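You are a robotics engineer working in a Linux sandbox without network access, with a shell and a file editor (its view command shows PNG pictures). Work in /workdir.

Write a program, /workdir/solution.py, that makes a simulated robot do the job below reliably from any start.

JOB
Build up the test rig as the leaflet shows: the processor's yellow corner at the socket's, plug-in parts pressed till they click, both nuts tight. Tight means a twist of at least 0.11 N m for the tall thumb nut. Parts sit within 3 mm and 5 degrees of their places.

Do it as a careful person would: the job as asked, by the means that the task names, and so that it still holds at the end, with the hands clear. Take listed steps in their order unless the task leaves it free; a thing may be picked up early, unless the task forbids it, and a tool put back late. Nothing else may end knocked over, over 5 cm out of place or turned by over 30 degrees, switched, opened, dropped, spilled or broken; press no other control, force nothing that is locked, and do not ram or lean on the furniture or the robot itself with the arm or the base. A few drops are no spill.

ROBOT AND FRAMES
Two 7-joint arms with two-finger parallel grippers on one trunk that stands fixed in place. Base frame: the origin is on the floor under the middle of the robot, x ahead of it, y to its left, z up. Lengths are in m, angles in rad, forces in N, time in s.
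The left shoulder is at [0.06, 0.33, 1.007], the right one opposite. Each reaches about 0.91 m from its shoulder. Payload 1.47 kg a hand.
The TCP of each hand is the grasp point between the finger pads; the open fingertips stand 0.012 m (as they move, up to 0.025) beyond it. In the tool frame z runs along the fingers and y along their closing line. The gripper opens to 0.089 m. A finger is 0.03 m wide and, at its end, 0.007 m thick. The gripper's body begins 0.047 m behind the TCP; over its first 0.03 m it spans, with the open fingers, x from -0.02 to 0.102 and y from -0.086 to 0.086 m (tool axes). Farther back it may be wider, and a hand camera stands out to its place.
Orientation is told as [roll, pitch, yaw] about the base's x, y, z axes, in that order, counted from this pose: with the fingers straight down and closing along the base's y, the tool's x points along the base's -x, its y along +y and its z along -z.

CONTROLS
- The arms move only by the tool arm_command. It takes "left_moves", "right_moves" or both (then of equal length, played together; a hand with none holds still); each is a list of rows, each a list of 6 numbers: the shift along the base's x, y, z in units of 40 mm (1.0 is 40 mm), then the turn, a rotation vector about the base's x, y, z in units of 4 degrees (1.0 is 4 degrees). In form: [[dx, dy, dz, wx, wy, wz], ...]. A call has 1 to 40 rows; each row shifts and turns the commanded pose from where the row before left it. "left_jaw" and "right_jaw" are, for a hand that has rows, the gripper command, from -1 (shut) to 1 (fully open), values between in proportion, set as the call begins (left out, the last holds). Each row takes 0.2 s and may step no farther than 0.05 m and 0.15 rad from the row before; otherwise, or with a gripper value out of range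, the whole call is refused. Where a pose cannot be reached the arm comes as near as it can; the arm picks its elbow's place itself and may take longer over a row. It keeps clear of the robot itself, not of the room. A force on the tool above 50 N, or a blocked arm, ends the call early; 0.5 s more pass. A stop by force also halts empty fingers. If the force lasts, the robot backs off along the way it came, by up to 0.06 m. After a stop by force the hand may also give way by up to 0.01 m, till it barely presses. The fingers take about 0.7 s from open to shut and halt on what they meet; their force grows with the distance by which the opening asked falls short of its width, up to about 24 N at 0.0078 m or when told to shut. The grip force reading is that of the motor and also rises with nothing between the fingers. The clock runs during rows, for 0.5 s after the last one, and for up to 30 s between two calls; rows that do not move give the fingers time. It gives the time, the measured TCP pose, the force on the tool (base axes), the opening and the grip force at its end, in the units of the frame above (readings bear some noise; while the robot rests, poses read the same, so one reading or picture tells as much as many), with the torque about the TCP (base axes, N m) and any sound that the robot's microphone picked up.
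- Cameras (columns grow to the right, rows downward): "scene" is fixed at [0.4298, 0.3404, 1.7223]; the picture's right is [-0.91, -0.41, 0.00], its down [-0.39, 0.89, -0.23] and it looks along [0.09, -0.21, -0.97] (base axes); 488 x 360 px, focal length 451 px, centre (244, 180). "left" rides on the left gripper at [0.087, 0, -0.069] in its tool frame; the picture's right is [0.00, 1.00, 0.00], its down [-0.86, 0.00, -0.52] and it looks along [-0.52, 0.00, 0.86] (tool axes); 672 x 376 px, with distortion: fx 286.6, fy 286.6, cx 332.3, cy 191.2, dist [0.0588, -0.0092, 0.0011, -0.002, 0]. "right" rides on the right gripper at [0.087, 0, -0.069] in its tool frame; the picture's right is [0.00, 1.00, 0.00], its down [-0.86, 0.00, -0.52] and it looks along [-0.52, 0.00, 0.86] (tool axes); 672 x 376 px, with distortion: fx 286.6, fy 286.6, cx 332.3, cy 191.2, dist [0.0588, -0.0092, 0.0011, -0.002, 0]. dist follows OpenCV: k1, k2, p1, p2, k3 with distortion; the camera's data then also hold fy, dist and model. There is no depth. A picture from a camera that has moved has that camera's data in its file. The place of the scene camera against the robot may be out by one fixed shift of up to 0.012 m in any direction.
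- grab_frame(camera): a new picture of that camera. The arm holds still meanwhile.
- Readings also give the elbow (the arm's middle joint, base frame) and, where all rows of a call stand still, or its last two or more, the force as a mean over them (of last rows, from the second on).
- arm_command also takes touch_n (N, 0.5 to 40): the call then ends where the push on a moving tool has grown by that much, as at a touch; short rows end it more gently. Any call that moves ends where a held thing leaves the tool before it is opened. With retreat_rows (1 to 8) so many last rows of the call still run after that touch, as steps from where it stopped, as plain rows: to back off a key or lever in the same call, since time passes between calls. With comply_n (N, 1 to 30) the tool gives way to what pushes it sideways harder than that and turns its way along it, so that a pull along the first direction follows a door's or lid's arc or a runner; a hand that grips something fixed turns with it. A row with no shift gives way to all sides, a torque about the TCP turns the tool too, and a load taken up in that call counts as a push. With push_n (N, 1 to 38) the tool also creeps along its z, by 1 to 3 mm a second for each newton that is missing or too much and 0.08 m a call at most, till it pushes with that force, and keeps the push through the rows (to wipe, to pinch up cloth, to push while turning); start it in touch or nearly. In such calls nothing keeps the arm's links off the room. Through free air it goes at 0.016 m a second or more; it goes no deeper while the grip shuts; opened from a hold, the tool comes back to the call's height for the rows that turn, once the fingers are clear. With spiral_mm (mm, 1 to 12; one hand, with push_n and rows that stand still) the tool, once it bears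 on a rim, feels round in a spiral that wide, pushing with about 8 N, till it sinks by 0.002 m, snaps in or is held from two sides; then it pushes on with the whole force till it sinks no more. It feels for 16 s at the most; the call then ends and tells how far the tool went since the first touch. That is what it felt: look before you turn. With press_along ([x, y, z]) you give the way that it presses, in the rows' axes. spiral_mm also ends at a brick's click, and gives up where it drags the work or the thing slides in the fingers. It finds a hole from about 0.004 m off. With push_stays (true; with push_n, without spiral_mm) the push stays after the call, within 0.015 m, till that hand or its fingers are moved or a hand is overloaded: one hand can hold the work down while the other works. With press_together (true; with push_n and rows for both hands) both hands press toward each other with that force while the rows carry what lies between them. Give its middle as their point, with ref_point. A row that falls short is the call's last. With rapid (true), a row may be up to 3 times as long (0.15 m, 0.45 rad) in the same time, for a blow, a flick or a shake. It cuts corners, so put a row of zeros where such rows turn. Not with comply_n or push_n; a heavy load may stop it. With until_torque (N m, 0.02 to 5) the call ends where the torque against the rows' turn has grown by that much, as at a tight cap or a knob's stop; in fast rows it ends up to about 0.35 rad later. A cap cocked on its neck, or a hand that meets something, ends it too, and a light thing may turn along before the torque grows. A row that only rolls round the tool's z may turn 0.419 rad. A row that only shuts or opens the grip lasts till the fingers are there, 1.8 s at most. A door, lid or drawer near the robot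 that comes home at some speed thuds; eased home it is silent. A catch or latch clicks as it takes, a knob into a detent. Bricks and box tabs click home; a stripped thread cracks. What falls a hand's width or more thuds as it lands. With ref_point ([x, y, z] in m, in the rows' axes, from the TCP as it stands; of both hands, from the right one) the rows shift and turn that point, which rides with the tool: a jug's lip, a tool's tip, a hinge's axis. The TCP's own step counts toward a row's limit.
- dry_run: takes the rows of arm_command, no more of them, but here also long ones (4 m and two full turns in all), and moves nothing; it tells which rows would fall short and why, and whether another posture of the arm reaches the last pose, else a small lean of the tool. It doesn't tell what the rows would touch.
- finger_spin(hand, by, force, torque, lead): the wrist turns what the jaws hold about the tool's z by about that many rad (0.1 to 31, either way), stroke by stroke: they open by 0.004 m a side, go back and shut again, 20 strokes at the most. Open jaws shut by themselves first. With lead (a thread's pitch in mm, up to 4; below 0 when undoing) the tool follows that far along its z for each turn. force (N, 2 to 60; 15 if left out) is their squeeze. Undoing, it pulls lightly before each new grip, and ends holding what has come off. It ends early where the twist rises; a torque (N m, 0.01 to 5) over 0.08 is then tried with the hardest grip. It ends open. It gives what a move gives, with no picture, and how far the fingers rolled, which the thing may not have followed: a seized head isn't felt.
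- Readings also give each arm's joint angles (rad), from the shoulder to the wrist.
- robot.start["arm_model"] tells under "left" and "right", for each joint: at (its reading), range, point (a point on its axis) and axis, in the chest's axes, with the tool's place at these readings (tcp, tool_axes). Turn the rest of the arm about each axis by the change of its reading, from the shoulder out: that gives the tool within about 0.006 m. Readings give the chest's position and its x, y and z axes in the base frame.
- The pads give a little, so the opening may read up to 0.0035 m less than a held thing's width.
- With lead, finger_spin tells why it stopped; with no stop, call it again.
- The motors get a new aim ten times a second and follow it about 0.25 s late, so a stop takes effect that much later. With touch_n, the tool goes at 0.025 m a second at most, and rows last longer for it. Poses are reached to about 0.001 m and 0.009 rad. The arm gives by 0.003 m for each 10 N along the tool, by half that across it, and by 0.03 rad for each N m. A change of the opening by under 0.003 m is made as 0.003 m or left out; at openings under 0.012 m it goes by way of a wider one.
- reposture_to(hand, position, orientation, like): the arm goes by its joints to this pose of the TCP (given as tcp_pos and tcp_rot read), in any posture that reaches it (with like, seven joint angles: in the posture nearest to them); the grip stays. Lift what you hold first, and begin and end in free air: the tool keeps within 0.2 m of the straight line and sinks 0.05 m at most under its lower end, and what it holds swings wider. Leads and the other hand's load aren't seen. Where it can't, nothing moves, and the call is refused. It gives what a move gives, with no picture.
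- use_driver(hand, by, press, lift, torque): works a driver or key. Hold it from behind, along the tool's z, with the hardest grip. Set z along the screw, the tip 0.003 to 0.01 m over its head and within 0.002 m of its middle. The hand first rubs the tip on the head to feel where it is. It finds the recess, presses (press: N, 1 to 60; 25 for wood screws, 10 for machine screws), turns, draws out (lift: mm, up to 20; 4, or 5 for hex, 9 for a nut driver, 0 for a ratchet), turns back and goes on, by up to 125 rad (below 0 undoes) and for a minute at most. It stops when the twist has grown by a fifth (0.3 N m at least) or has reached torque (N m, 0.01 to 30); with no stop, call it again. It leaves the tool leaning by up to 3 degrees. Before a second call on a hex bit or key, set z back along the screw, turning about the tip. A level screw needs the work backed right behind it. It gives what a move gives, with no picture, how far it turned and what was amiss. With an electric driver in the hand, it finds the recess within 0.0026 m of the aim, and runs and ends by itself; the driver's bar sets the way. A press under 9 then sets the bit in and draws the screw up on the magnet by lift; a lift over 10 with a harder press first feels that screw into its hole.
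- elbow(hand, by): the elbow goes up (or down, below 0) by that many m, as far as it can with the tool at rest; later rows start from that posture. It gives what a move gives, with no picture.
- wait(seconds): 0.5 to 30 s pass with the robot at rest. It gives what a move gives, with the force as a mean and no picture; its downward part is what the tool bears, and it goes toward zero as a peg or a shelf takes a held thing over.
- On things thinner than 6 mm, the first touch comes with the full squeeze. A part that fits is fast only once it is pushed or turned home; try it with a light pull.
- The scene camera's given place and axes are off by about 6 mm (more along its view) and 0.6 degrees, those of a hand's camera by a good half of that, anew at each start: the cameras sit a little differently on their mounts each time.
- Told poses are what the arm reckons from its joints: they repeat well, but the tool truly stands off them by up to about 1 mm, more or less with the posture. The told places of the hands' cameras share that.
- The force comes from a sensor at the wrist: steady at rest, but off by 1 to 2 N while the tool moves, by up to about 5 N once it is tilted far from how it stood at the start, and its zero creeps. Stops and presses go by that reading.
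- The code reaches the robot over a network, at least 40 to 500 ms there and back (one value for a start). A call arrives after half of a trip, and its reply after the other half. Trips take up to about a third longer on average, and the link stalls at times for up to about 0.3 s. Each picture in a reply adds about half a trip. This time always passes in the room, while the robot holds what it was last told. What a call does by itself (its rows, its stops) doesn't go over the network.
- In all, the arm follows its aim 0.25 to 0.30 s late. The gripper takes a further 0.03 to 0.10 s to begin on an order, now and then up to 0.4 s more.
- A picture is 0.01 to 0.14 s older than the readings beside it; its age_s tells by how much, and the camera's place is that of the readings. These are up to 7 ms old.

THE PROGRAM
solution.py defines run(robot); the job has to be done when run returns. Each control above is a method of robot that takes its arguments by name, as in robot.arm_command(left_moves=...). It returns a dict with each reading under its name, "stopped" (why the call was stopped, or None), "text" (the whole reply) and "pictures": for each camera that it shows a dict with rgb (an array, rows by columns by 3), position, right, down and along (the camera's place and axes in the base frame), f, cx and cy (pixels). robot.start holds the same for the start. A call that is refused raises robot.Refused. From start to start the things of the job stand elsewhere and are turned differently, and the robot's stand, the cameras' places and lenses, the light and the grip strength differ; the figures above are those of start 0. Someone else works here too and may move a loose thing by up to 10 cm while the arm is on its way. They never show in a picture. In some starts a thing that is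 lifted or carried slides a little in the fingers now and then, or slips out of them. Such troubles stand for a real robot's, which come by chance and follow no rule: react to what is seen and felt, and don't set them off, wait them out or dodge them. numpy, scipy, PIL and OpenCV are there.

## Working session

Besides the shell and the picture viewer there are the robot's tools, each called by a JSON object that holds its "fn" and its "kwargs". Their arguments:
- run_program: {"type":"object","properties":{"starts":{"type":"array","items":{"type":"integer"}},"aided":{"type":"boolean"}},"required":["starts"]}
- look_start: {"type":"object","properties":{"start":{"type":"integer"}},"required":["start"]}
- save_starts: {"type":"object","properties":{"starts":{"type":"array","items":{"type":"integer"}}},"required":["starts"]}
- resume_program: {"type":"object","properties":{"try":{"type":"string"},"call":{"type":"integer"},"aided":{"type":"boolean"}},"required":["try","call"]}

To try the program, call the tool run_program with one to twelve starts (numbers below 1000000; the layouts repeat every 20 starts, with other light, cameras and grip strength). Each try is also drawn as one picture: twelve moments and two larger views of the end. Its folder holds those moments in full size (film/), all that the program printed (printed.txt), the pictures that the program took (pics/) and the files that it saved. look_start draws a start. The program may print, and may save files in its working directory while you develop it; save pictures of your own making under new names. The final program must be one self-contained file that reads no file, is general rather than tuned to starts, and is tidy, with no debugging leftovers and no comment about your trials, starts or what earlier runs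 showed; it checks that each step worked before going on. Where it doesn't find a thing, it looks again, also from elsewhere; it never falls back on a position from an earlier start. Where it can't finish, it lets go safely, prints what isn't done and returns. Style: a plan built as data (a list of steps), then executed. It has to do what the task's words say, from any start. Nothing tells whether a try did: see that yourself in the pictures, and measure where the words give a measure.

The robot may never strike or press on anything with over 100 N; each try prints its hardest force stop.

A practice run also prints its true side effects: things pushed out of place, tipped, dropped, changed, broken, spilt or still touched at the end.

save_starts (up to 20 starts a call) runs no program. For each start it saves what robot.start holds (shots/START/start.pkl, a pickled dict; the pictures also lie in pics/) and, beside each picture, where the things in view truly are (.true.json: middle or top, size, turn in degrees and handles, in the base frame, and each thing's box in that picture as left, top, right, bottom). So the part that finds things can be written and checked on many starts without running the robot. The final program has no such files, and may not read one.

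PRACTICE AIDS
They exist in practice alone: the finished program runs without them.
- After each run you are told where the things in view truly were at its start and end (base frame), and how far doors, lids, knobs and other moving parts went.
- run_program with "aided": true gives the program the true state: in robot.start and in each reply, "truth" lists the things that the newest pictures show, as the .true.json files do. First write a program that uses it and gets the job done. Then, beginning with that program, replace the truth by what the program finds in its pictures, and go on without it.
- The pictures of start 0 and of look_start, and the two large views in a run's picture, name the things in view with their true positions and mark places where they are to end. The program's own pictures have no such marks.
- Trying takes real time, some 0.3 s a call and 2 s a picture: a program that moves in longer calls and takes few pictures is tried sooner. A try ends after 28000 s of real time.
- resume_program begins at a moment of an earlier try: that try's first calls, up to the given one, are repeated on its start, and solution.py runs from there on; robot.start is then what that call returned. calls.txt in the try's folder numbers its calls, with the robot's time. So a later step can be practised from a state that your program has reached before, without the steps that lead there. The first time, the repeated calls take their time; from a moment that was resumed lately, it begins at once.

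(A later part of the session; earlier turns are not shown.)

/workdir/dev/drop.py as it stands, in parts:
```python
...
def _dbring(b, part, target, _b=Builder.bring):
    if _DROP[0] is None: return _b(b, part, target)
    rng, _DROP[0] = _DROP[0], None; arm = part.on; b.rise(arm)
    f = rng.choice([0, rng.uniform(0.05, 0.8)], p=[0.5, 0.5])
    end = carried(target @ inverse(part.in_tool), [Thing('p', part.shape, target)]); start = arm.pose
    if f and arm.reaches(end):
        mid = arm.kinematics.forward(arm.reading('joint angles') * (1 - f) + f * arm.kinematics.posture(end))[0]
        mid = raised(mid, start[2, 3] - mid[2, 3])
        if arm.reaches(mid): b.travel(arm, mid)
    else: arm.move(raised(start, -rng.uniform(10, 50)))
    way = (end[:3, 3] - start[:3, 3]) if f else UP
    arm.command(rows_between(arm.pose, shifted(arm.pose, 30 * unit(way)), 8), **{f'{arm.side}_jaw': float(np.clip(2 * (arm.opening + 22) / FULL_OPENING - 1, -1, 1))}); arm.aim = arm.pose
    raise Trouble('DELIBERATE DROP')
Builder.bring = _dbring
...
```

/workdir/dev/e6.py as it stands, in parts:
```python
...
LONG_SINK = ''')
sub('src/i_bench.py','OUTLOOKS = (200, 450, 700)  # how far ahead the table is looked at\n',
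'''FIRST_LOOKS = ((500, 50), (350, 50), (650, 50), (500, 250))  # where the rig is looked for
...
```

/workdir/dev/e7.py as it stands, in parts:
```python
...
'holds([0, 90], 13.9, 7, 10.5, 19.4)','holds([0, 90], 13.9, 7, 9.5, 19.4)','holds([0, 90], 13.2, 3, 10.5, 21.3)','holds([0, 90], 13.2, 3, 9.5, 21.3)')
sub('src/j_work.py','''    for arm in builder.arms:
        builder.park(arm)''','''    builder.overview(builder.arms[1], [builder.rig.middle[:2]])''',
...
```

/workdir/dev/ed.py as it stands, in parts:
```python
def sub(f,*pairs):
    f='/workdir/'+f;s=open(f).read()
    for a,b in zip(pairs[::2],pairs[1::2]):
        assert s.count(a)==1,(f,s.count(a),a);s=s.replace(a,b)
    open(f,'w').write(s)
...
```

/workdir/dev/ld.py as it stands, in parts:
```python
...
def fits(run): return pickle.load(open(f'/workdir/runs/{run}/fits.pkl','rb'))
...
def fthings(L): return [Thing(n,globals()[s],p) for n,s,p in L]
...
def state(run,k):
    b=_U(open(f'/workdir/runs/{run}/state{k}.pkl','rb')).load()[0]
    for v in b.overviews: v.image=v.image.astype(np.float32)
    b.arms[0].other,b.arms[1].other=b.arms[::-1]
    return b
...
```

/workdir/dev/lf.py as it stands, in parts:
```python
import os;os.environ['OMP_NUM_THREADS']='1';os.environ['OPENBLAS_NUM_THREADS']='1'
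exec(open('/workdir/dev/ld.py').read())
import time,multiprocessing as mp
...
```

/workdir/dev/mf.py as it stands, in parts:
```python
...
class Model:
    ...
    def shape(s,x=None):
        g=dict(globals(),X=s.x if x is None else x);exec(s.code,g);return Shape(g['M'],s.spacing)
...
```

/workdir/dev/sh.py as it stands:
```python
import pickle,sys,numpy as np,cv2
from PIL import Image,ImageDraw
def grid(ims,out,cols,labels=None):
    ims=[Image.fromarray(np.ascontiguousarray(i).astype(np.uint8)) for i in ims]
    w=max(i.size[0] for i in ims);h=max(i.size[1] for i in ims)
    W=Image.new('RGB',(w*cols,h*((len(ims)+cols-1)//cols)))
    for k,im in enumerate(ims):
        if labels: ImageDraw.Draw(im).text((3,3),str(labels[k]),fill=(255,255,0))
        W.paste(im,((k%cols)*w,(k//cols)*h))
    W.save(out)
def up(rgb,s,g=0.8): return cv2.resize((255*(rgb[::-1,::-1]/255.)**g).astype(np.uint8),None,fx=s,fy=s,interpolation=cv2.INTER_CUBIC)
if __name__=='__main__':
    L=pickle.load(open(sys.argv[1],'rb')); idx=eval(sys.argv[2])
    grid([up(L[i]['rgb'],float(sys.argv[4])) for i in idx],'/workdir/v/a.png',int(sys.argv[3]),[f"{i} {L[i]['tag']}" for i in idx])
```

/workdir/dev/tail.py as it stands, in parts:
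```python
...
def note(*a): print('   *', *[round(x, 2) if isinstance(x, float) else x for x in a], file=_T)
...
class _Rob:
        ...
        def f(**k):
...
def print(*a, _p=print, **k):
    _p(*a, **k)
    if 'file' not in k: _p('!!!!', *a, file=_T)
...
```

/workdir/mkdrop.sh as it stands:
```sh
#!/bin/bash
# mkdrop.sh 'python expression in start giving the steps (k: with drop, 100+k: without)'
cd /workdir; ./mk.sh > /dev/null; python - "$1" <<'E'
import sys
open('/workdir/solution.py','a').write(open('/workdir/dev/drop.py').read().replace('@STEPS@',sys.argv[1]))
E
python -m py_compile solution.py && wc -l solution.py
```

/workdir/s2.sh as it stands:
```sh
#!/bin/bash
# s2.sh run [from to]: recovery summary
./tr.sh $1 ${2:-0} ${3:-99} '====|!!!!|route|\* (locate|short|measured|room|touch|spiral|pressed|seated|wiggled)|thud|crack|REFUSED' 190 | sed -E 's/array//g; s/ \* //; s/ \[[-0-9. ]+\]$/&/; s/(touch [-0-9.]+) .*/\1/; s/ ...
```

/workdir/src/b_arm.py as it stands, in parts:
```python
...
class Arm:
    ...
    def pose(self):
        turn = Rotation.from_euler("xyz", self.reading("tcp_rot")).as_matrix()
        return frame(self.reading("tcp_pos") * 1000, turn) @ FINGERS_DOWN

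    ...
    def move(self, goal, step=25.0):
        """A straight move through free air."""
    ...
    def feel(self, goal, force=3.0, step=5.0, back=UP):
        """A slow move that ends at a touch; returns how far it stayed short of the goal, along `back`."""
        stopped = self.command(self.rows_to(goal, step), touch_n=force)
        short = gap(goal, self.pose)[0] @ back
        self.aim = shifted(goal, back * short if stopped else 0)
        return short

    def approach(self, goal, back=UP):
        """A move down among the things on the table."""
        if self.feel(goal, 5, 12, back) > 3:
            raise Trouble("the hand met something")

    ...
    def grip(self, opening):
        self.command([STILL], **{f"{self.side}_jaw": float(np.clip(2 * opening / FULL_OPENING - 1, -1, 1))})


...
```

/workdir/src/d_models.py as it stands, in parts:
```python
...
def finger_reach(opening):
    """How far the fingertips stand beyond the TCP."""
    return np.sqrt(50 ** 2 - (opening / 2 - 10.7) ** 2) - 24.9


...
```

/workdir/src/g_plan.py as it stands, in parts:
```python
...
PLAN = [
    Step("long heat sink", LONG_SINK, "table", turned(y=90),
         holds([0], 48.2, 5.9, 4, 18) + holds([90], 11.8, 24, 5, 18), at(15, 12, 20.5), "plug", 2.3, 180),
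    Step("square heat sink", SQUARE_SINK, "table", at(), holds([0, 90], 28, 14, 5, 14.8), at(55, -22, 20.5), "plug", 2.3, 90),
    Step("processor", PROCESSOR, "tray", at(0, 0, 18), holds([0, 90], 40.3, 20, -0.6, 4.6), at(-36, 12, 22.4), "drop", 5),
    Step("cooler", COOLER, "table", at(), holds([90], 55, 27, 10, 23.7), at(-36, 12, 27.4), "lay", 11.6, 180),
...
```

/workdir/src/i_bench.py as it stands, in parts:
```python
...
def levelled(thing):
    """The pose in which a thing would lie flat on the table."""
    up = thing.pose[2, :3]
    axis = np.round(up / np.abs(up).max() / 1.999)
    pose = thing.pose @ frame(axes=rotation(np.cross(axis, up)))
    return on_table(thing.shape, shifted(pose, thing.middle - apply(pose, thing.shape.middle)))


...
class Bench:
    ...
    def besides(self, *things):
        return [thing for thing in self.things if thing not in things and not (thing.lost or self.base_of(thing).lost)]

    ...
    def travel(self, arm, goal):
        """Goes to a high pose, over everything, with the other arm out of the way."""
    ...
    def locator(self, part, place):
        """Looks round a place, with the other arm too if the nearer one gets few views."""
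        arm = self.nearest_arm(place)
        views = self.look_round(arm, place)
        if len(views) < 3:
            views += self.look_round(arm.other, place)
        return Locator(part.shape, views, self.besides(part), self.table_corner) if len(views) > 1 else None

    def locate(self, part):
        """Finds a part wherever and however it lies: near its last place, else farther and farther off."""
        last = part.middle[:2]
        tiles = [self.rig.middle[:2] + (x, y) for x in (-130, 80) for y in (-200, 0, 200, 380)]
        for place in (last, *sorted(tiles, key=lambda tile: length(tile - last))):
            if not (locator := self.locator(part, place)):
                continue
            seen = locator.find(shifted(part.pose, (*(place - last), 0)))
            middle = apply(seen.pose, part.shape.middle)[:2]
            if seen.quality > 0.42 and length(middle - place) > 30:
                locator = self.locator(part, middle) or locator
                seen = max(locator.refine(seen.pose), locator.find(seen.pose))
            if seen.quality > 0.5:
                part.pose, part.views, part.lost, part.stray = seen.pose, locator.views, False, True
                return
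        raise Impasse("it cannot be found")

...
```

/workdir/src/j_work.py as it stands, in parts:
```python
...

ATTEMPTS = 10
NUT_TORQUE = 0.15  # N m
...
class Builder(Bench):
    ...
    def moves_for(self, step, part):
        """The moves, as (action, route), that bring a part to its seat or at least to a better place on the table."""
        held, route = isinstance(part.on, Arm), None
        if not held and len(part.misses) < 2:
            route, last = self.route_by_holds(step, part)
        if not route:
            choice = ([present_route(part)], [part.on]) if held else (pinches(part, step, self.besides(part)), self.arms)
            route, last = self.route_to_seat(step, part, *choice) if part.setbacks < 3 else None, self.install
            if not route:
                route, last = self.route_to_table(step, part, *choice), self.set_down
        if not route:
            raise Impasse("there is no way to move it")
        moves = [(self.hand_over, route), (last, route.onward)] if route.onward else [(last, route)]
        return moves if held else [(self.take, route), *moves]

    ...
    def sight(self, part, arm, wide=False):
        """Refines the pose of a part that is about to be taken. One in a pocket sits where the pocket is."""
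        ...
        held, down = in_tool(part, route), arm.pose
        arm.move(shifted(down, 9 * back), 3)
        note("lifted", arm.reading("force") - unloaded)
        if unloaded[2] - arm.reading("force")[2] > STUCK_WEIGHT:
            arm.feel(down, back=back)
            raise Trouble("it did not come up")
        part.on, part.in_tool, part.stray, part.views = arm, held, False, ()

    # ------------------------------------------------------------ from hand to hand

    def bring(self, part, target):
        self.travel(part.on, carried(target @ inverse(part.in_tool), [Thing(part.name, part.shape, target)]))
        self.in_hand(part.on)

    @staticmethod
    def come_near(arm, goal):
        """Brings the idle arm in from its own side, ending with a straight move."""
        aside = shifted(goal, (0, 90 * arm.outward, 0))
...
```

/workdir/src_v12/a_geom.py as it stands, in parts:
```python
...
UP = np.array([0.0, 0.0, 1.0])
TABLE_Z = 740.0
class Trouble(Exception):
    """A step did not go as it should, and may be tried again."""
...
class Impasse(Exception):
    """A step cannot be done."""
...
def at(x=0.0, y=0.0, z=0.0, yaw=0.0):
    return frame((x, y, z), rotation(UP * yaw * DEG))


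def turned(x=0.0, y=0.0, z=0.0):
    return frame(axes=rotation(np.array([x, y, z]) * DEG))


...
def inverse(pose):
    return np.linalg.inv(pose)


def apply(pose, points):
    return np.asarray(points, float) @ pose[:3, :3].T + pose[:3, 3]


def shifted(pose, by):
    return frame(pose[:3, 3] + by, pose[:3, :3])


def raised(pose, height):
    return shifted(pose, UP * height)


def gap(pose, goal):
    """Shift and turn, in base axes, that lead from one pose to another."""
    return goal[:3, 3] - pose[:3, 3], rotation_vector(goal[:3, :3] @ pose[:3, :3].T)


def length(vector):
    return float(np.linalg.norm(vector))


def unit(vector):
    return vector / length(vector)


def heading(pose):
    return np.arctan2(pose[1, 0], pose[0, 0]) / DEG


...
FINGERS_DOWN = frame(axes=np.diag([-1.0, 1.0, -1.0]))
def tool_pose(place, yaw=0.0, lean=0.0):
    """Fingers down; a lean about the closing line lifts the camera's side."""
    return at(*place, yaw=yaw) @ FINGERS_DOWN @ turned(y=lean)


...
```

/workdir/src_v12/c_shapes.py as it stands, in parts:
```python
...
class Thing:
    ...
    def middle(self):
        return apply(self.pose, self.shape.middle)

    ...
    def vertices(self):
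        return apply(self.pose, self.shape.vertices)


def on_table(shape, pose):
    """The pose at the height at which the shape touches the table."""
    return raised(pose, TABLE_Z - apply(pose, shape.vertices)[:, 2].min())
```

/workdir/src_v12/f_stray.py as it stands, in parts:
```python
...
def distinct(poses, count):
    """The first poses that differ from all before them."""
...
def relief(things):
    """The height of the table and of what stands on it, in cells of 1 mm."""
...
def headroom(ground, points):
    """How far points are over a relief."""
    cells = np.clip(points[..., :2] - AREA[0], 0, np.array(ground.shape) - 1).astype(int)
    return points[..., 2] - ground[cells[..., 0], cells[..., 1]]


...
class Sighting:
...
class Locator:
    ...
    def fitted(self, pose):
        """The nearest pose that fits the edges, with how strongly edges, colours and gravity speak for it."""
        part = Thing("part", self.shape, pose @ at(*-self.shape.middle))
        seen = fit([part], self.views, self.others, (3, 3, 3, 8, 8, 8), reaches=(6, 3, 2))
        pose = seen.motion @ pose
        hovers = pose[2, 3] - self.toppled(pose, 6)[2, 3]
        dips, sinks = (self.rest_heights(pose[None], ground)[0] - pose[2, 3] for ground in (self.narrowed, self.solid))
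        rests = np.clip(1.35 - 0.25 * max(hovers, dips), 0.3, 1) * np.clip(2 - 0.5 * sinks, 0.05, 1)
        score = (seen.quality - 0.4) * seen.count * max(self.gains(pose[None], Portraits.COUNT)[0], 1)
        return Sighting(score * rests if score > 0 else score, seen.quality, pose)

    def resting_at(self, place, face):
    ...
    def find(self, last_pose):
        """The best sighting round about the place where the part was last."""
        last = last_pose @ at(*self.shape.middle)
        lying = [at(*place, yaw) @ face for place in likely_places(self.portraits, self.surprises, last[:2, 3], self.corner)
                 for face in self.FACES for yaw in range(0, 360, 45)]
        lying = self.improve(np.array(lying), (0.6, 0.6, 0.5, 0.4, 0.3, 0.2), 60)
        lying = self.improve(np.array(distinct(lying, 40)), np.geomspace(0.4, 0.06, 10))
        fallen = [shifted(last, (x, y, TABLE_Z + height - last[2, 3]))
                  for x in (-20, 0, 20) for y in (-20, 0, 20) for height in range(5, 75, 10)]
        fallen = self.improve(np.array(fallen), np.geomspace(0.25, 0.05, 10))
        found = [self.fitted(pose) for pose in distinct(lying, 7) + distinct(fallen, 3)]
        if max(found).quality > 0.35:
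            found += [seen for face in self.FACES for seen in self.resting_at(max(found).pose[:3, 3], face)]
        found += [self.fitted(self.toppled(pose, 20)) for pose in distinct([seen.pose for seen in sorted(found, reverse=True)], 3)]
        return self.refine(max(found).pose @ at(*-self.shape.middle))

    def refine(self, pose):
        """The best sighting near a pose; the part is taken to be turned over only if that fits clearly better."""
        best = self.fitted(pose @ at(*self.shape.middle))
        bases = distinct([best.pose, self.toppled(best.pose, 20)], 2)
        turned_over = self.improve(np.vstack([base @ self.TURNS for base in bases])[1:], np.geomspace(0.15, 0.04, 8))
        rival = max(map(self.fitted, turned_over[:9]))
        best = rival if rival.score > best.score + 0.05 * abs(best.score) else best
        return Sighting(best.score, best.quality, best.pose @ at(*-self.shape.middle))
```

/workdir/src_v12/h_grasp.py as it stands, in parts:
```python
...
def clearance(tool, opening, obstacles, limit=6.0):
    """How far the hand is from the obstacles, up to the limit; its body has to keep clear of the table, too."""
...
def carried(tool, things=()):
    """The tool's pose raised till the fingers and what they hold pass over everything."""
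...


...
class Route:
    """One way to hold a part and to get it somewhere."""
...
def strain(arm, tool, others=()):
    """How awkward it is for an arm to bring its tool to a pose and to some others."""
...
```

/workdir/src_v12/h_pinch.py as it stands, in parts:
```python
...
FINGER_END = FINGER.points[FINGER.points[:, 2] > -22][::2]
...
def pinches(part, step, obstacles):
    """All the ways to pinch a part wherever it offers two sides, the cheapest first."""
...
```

View /workdir/v/o.png

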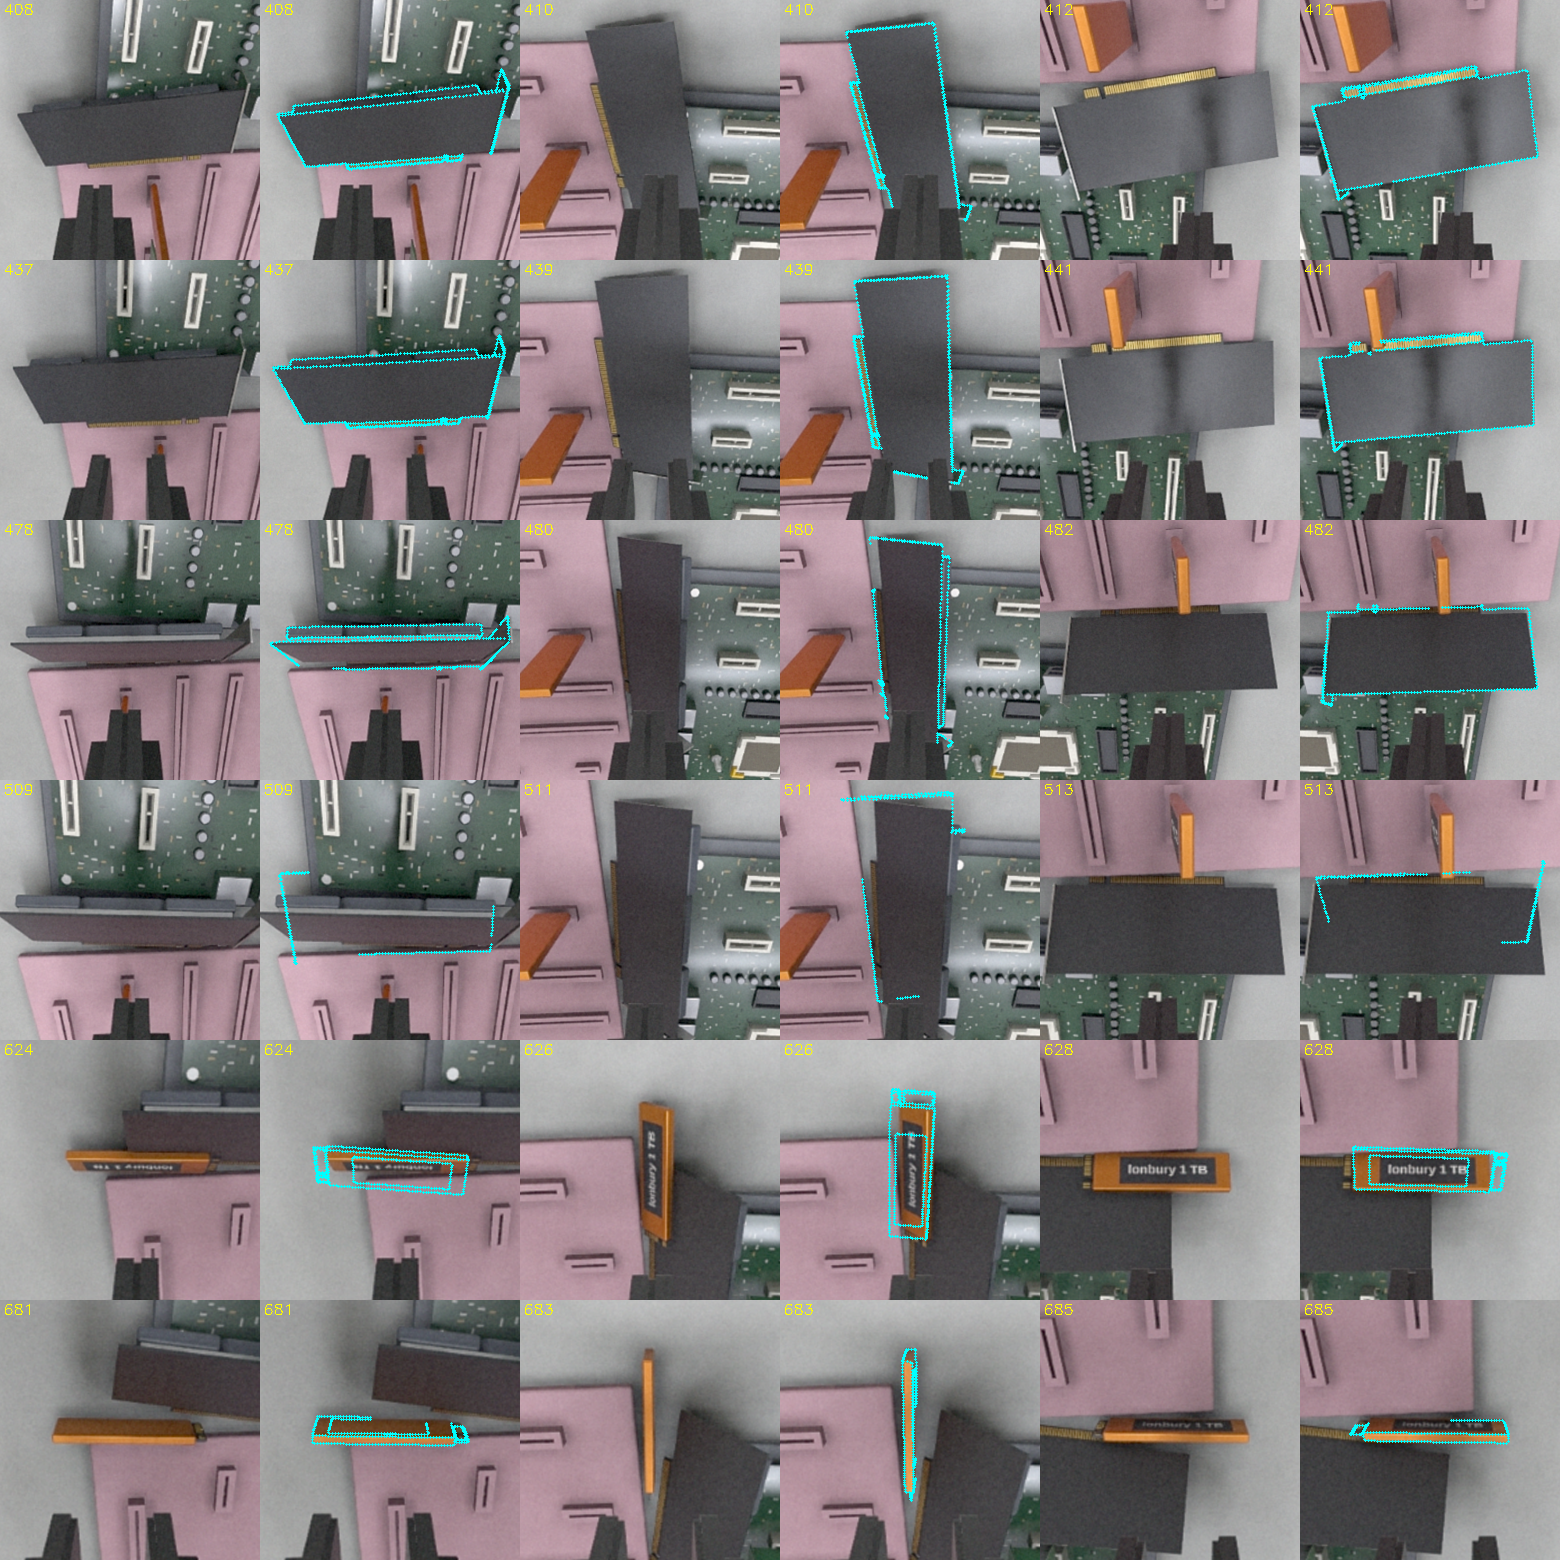

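```bash
cd /workdir; python - <<'E'
exec(open('/workdir/dev/ed.py').read())
sub('src/f_stray.py','''        return Sighting(score * rests if score > 0 else score, seen.quality, pose)
''','''        return Sighting(score * rests if score > 0 else score, seen.quality * (sinks < 5), pose)
''','''        found = [self.fitted(pose) for pose in distinct(lying, 7) + distinct(fallen, 3)]
''','''        found = [self.fitted(pose) for pose in [last, *distinct(lying, 7), *distinct(fallen, 3)]]
''','''        best = rival if rival.score > best.score + 0.05 * abs(best.score) else best
''','''        best = rival if rival.score > best.score + 0.05 * abs(best.score) else best
        best = max(best, *[self.fitted(best.pose @ turned(*tilt)) for tilt in np.r_[np.eye(3), -np.eye(3)] * 7])
''')
open('/workdir/src/h_pinch.py','a').write('''def shove(part, arms, obstacles, way_length=35):
    """A route on which shut fingers push a part along what it lies on, into more room, or None."""
    ground, points, routes = relief(obstacles), apply(part.pose, part.shape.points), []
    crowding = cv2.GaussianBlur(np.minimum(ground - TABLE_Z, 40), (0, 0), 20)
    solid, tips = cv2.erode(ground, np.ones((5, 5))), np.vstack([FINGER_END, FINGER_END * (1, -1, 1)])
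    for angle in range(0, 360, 15):
        along = at(*part.middle[:2], 0, angle)
        way, local = along[:3, 0], apply(inverse(along), points)
        blocked = [np.mean(headroom(solid, points + far * way) < -1) for far in np.linspace(0, way_length, 8)]
        end = along[:3, 3] + way_length * way
        for turn in range(0, 360, 90):
            behind = local[np.abs(local[:, 1]) < 19, 0].min() - 19
            tool = along @ tool_pose((behind, 0, finger_reach(0)), turn)
            sweep = np.linspace(0, way_length + (4 if turn % 180 == 0 else 12), 8)[:, None] * way
            floor = 0.7 - headroom(ground, apply(tool, tips) + sweep[:, None]).min()
            bite = local[(np.abs(local[:, 1]) < 6) & (local[:, 0] < 0), 2].max(initial=0) - floor
            if bite > 0.8:
                cost = (50 * (max(blocked) - blocked[0]) - headroom(crowding, end) / 3 + 3 / bite
                        + length(end[:2] - (480, 0)) / 30)
                routes.append((cost, raised(tool, floor), sweep))
    for cost, tool, sweep in sorted(routes, key=lambda entry: entry[0]):
        for arm in arms:
            poses = [shifted(tool, shift) for shift in sweep[[0, 3, -1]]]
            if strain(arm, carried(tool), poses) < 1.2 and min(clearance(raised(pose, 2), 0, obstacles) for pose in poses) > 1:
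                return Route(cost, inverse(part.pose) @ tool, 0, 0, True, arm, shifted(part.pose, sweep[-1]))
    return None


''')
sub('src/j_work.py','ATTEMPTS = 10','ATTEMPTS = 14',
'''        if not route:
            choice =''','''        if not route and (held or len(part.misses) < 5):
            choice =''',
'''        if not route:
            raise Impasse("there is no way to move it")
''','''        if not route and part.on is None:
            if route := shove(part, self.arms, [*self.besides(part), self.easel]):
                return [(self.push_aside, route)]
            part.lost, part.misses = True, ()
            raise Trouble("it offers no grip")
        if not route:
            raise Impasse("there is no way to move it")
''','''    # ------------------------------------------------------------ from hand to hand
''','''    def push_aside(self, step, part, route):
        arm, tool, way = route.arm, part.pose @ route.grip, gap(part.pose, route.target)[0]
        self.travel(arm, carried(tool))
        arm.grip(0)
        self.sight(part, arm, wide=True)
        tool, part.lost, part.stray, part.misses = part.pose @ route.grip, True, True, ()
        arm.approach(raised(tool, 4))
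        arm.feel(raised(tool, -2), 2, 1)
        arm.move(raised(arm.pose, 0.8))
        short = arm.feel(shifted(arm.aim, way), 4, back=-unit(way))
        note("pushed", length(way) - short)
        arm.move(shifted(arm.pose, -5 * unit(way) + 2 * UP))
        part.pose = shifted(part.pose, way - short * unit(way))

    # ------------------------------------------------------------ from hand to hand
''')
E
cat > dev/x5.py <<'E'
exec(open('/workdir/dev/ld.py').read())
import time
for a in sys.argv[1:]:
    run,k,s=a.split(',');run=run.replace(':','_start');f=fits(run)[int(k)];T=fthings(f['things'])[0];O=fthings(f['others']);b=state(run,int(s));t=time.time()
    r=shove(T,b.arms,O+[b.easel]);print(a,T.middle,r and (round(r.cost,1),r.arm.side,(T.pose@r.grip)[:3,3],round(heading(T.pose@r.grip@FINGERS_DOWN)),gap(T.pose,r.target)[0]),round(time.time()-t,1))
    if r:
        st=PLAN[int(s)];N=Thing('p',T.shape,shifted(T.pose,35*unit(gap(T.pose,r.target)[0])));P=pinches(N,st,O);print('   then',len(P),P and round(P[0].cost,1),P and round(P[0].width,1))
E
python dev/x5.py 013:9,124,9 013:9,215,13 013:11,198,13 013:9,30,7 013:8,163,4 013:11,179,13; cd dev; python lf.py '013:11#205' '013:11#198' '013:11#186' '013:9#215'
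```

```text
013:9,124,9 [279.63  70.   742.18] (np.float64(28.2), 'right', array([259.92, 104.14, 740.9 ]), -60, array([ 19.5 , -33.77,   0.  ])) 4.5
   then 0 [] []
013:9,215,13 [507.32 298.78 772.24] (np.float64(20.9), 'left', array([462.22, 272.74, 800.39]), 120, array([40.7, 23.5,  0. ])) 2.7
   then 516 2.2 8.8
013:11,198,13 [452.71  82.93 765.6 ] None 6.3
013:9,30,7 [488.67 288.36 754.63] None 1.7
013:8,163,4 [ 279.18 -250.91  752.94] None 5.2
013:11,179,13 [480.23  79.35 758.28] (np.float64(5.8), 'left', array([569.79,  79.35, 740.9 ]), 90, array([-47.,   0.,   0.])) 1.4
   then 576 1.5 4.2
013:11#205 q0.69 s310487 [452.06  80.18 763.99] tilt 42 moved 26.1 177 17s
013:11#198 q0.00 s4866 [455.23  79.96 736.12] tilt 77 moved 29.7 178 12s
013:11#186 q0.17 s-24 [418.8   39.66 932.19] tilt 47 moved 198.5 40 13s
013:9#215 q0.70 s625174 [509.22 298.83 773.28] tilt 42 moved 2.2 5 19s
```

```bash
cd /workdir/dev; cat > x4.py <<'E'
exec(open('/workdir/dev/ld.py').read())
f=fits('013_start9')[124];T=fthings(f['things'])[0];O=fthings(f['others']);st=PLAN[9]
print(T.pose, T.vertices[:,2].min(),T.vertices[:,2].max())
for dz in (0,0.5,1,1.5):
  for OO in (O,O[:1]):
    N=Thing('p',T.shape,shifted(T.pose,(0,0,dz)));P=pinches(N,st,OO);print(dz,len(P),sorted(set(round(r.width) for r in P)),P and round(P[0].cost,1))
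N=Thing('p',T.shape,shifted(T.pose,(-60,0,0)));P=pinches(N,st,O[:1]);print(len(P),sorted(set(round(r.width) for r in P)),P and round(P[0].cost,1))
N.pose=levelled(N);print(N.middle);P=pinches(N,st,O[:1]);print(len(P),sorted(set(round(r.width) for r in P)),P and round(P[0].cost,1))
E
python x4.py; grep -h "pic" ../runs/013_start9/trace.txt | grep '^32[246] '
```

```text
[[ -0.01  -0.98  -0.22 283.45]
 [ -0.02  -0.22   0.98  52.69]
 [ -1.     0.02  -0.02 740.6 ]
 [  0.     0.     0.     1.  ]] 738.999238273962 745.4981019218305
0 0 [] []
0 64 [19] 4.6
0.5 0 [] []
0.5 66 [19] 4.6
1 0 [] []
1 128 [19, 35] 4.6
1.5 2 [24] 9.9
1.5 152 [19, 24, 35] 4.6
196 [19] 4.0
[219.63  70.   743.15]
640 [14, 19, 24, 35] 3.5
322 pic left ([0.28, 0.07, 0.743], 13.0, 91)
324 pic left ([0.28, 0.07, 0.743], 13.0, 91)
326 pic left ([0.28, 0.07, 0.743], 13.0, 91)
```

```bash
cd /workdir; python - <<'E'
exec(open('/workdir/dev/ed.py').read())
sub('src/i_bench.py','''                part.pose, part.views, part.lost, part.stray = seen.pose, locator.views, False, True
''','''                part.pose = max(seen.pose, on_table(part.shape, seen.pose), key=lambda pose: pose[2, 3])
                part.views, part.lost, part.stray = locator.views, False, True
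''')
sub('dev/drop.py','''    raise Trouble('DELIBERATE DROP')''','''    if rng.uniform() < 0.2: part.misses = (at(999, 999, 999),) * 5
    raise Trouble('DELIBERATE DROP')''')
E
sed -i 's/seated|wiggled/seated|wiggled|pushed/' s2.sh
./mkdrop.sh '[[100,101,2,3,4,6,9,13],[7,8,9,10,13,14,15],[0,1,2,3,5,6,11,12],[7,8,9,10,13,14,15]][start%4]'
```

```text
2322 solution.py
```

{"fn": "run_program", "kwargs": {"starts": [4,5,6,7], "aided": true}}

```text
start 4: the program ran to its end; ended at 1145 s after 481 calls; force stops 0; side effects: none; picture: runs/015_start4/film.png
truly, at the start (base frame, m): test rig middle [0.597, 0.076, 0.76], turned -89.0 degrees; test processor middle [0.505, -0.103, 0.76], turned -87.0 degrees; processor cooler middle [0.653, -0.112, 0.752], turned 114.0 degrees; memory module middle [0.63, 0.301, 0.765], turned -179.0 degrees; memory module middle [0.672, 0.302, 0.765], turned -179.0 degrees; graphics card middle [0.764, 0.304, 0.783], turned -89.0 degrees; network card middle [0.711, 0.336, 0.778], turned -89.0 degrees; flash drive middle [0.718, 0.256, 0.788], turned -89.0 degrees; round beeper middle [0.529, 0.342, 0.758], turned -89.0 degrees; start module middle [0.53, 0.262, 0.759], turned -89.0 degrees; code display middle [0.577, 0.343, 0.765], turned -89.0 degrees; clock module middle [0.579, 0.263, 0.765], turned -89.0 degrees; square heat sink middle [0.811, -0.179, 0.747], turned -59.0 degrees; long heat sink middle [0.784, 0.124, 0.746], turned -164.0 degrees; tall thumb nut middle [0.488, -0.155, 0.764], turned 93.0 degrees; tall thumb nut middle [0.528, -0.189, 0.764], turned 93.0 degrees
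truly, at the end (base frame, m): test rig middle [0.597, 0.076, 0.76], turned -89.0 degrees; processor cooler middle [0.561, 0.087, 0.779], turned 91.0 degrees; memory module middle [0.631, 0.298, 0.765], turned -178.0 degrees; memory module middle [0.673, 0.299, 0.765], turned -178.0 degrees; graphics card middle [0.765, 0.303, 0.783], turned -88.0 degrees; network card middle [0.711, 0.334, 0.778], turned -88.0 degrees; flash drive middle [0.721, 0.254, 0.788], turned -88.0 degrees; start module middle [0.532, 0.257, 0.759], turned -88.0 degrees; code display middle [0.577, 0.339, 0.765], turned -88.0 degrees; clock module middle [0.499, 0.039, 0.778], turned -89.0 degrees; square heat sink middle [0.652, 0.055, 0.767], turned -89.0 degrees; long heat sink middle [0.612, 0.088, 0.769], turned 91.0 degrees; tall thumb nut middle [0.56, 0.129, 0.787], turned -138.0 degrees; tall thumb nut middle [0.528, -0.189, 0.764], turned 93.0 degrees; cooler fan middle [0.561, 0.087, 0.794], turned -179.0 degrees; card holder middle [0.651, 0.299, 0.748], turned -88.0 degrees
processor: DELIBERATE DROP
cooler: DELIBERATE DROP
first thumb nut: DELIBERATE DROP
fan: DELIBERATE DROP
clock module: DELIBERATE DROP
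FAILED graphics card there is no way to move it
cpu 301

start 5: the program ran to its end; ended at 2257 s after 813 calls; force stops 0; side effects: none; picture: runs/015_start5/film.png
truly, at the start (base frame, m): test rig middle [0.546, -0.032, 0.76], turned -89.0 degrees; test processor middle [0.443, -0.204, 0.76], turned -93.0 degrees; processor cooler middle [0.535, -0.218, 0.752], turned -91.0 degrees; memory module middle [0.567, 0.181, 0.765], turned 176.0 degrees; memory module middle [0.609, 0.178, 0.765], turned 176.0 degrees; graphics card middle [0.701, 0.172, 0.783], turned -94.0 degrees; network card middle [0.651, 0.209, 0.778], turned -94.0 degrees; flash drive middle [0.65, 0.128, 0.788], turned -94.0 degrees; round beeper middle [0.47, 0.23, 0.758], turned -94.0 degrees; start module middle [0.465, 0.15, 0.759], turned -94.0 degrees; code display middle [0.517, 0.227, 0.765], turned -94.0 degrees; clock module middle [0.513, 0.147, 0.765], turned -94.0 degrees; square heat sink middle [0.702, -0.016, 0.747], turned -15.0 degrees; long heat sink middle [0.715, -0.196, 0.746], turned 51.0 degrees; tall thumb nut middle [0.421, -0.254, 0.764], turned 87.0 degrees; tall thumb nut middle [0.457, -0.292, 0.764], turned 87.0 degrees
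truly, at the end (base frame, m): test rig middle [0.546, -0.032, 0.76], turned -89.0 degrees; test processor middle [0.443, -0.204, 0.76], turned -93.0 degrees; processor cooler middle [0.535, -0.218, 0.752], turned -91.0 degrees; memory module middle [0.517, -0.117, 0.778], turned -90.0 degrees; memory module middle [0.517, -0.095, 0.778], turned -89.0 degrees; graphics card middle [0.677, 0.179, 0.773], turned -93.0 degrees; network card middle [0.652, 0.214, 0.778], turned -93.0 degrees; flash drive middle [0.613, -0.105, 0.801], turned -90.0 degrees; round beeper middle [0.471, 0.233, 0.758], turned -93.0 degrees; start module middle [0.466, 0.153, 0.759], turned -94.0 degrees; code display middle [0.448, -0.03, 0.778], turned -89.0 degrees; clock module middle [0.449, -0.069, 0.778], turned -90.0 degrees; square heat sink middle [0.702, -0.016, 0.747], turned -15.0 degrees; long heat sink middle [0.715, -0.196, 0.746], turned 51.0 degrees; tall thumb nut middle [0.421, -0.254, 0.764], turned 87.0 degrees; tall thumb nut middle [0.457, -0.292, 0.764], turned 87.0 degrees
first memory module: DELIBERATE DROP
second memory module: DELIBERATE DROP
clock module: DELIBERATE DROP
code display: DELIBERATE DROP
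graphics card: DELIBERATE DROP
graphics card: it offers no grip
graphics card: the fingers did not close on it
graphics card: it offers no grip
graphics card: the fingers did not close on it
graphics card: the fingers met something on the way to it
graphics card: the fingers did not close on it
graphics card: the fingers did not close on it
graphics card: the fingers did not close on it
graphics card: the fingers met something on the way to it
graphics card: it offers no grip
graphics card: the fingers met something on the way to it
graphics card: the hand met something
FAILED graphics card 14 attempts failed
network card: the fingers met something on the way to it
network card: the fingers met something on the way to it
network card: the fingers met something on the way to it
network card: the fingers met something on the way to it
network card: the fingers met something on the way to it
FAILED network card there is no way to move it
flash drive: DELIBERATE DROP
cpu 757

start 6: the program ran to its end; ended at 1579 s after 562 calls; force stops 0; side effects: none; picture: runs/015_start6/film.png
truly, at the start (base frame, m): test rig middle [0.6, -0.083, 0.76], turned -89.0 degrees; test processor middle [0.42, -0.196, 0.76], turned -88.0 degrees; processor cooler middle [0.52, -0.292, 0.752], turned -98.0 degrees; memory module middle [0.581, 0.143, 0.765], turned 179.0 degrees; memory module middle [0.623, 0.142, 0.765], turned 179.0 degrees; graphics card middle [0.715, 0.14, 0.783], turned -91.0 degrees; network card middle [0.664, 0.174, 0.778], turned -91.0 degrees; flash drive middle [0.667, 0.094, 0.788], turned -91.0 degrees; round beeper middle [0.482, 0.188, 0.758], turned -91.0 degrees; start module middle [0.48, 0.108, 0.759], turned -91.0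 degrees; code display middle [0.53, 0.187, 0.765], turned -91.0 degrees; clock module middle [0.528, 0.107, 0.765], turned -91.0 degrees; square heat sink middle [0.729, -0.315, 0.747], turned -70.0 degrees; long heat sink middle [0.732, -0.259, 0.746], turned 153.0 degrees; tall thumb nut middle [0.402, -0.248, 0.764], turned 92.0 degrees; tall thumb nut middle [0.441, -0.282, 0.764], turned 92.0 degrees
truly, at the end (base frame, m): test rig middle [0.6, -0.083, 0.76], turned -89.0 degrees; processor cooler middle [0.564, -0.071, 0.779], turned 91.0 degrees; round beeper middle [0.503, -0.013, 0.771], turned -90.0 degrees; square heat sink middle [0.655, -0.104, 0.767], turned -89.0 degrees; long heat sink middle [0.615, -0.071, 0.769], turned -89.0 degrees; tall thumb nut middle [0.402, -0.248, 0.764], turned 92.0 degrees; tall thumb nut middle [0.565, -0.114, 0.787], turned -90.0 degrees; cooler fan middle [0.564, -0.071, 0.794], turned 1.0 degrees; processor holder middle [0.421, -0.234, 0.749], turned -88.0 degrees
long heat sink: DELIBERATE DROP
square heat sink: DELIBERATE DROP
processor: DELIBERATE DROP
processor: the hand met something
cooler: DELIBERATE DROP
cooler: the hand met something
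second thumb nut: DELIBERATE DROP
fan: DELIBERATE DROP
start module: DELIBERATE DROP
beeper: DELIBERATE DROP
beeper: it offers no grip
cpu 410

start 7: the program ran to its end; ended at 2115 s after 881 calls; force stops 0; side effects: none; picture: runs/015_start7/film.png
truly, at the start (base frame, m): test rig middle [0.587, 0.063, 0.76], turned -90.0 degrees; test processor middle [0.458, -0.098, 0.76], turned -82.0 degrees; processor cooler middle [0.584, -0.136, 0.752], turned -84.0 degrees; memory module middle [0.633, 0.282, 0.765], turned -174.0 degrees; memory module middle [0.675, 0.286, 0.765], turned -174.0 degrees; graphics card middle [0.767, 0.296, 0.783], turned -84.0 degrees; network card middle [0.711, 0.324, 0.778], turned -84.0 degrees; flash drive middle [0.724, 0.244, 0.788], turned -84.0 degrees; round beeper middle [0.529, 0.314, 0.758], turned -84.0 degrees; start module middle [0.537, 0.235, 0.759], turned -84.0 degrees; code display middle [0.576, 0.319, 0.765], turned -84.0 degrees; clock module middle [0.585, 0.24, 0.765], turned -84.0 degrees; square heat sink middle [0.789, -0.042, 0.747], turned 94.0 degrees; long heat sink middle [0.733, -0.155, 0.746], turned 5.0 degrees; tall thumb nut middle [0.445, -0.152, 0.764], turned 98.0 degrees; tall thumb nut middle [0.487, -0.182, 0.764], turned 97.0 degrees
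truly, at the end (base frame, m): test rig middle [0.587, 0.062, 0.76], turned -90.0 degrees; test processor middle [0.458, -0.098, 0.76], turned -82.0 degrees; processor cooler middle [0.584, -0.136, 0.752], turned -84.0 degrees; memory module middle [0.558, -0.022, 0.778], turned -90.0 degrees; memory module middle [0.558, 0.0, 0.778], turned -90.0 degrees; graphics card middle [0.682, 0.075, 0.796], turned -90.0 degrees; network card middle [0.642, 0.112, 0.791], turned -89.0 degrees; flash drive middle [0.654, -0.01, 0.801], turned -90.0 degrees; round beeper middle [0.528, 0.313, 0.758], turned -84.0 degrees; square heat sink middle [0.789, -0.042, 0.747], turned 94.0 degrees; long heat sink middle [0.733, -0.155, 0.746], turned 5.0 degrees; tall thumb nut middle [0.445, -0.152, 0.764], turned 98.0 degrees; tall thumb nut middle [0.487, -0.182, 0.764], turned 97.0 degrees; cooler fan middle [0.66, -0.14, 0.746], turned -84.0 degrees
first memory module: DELIBERATE DROP
second memory module: DELIBERATE DROP
second memory module: it offers no grip
clock module: DELIBERATE DROP
clock module: the fingers did not close on it
clock module: it slipped out of the fingers
clock module: the fingers did not close on it
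clock module: it is not where it was
clock module: it is not where it was
clock module: it is not where it was
clock module: it is not where it was
clock module: it is not where it was
clock module: it is not where it was
clock module: it is not where it was
clock module: it is not where it was
clock module: it is not where it was
clock module: it is not where it was
FAILED clock module 14 attempts failed
code display: DELIBERATE DROP
graphics card: DELIBERATE DROP
graphics card: the fingers met something on the way to it
graphics card: the fingers met something on the way to it
graphics card: the fingers met something on the way to it
graphics card: the fingers met something on the way to it
network card: DELIBERATE DROP
flash drive: DELIBERATE DROP
flash drive: it offers no grip
cpu 771
```

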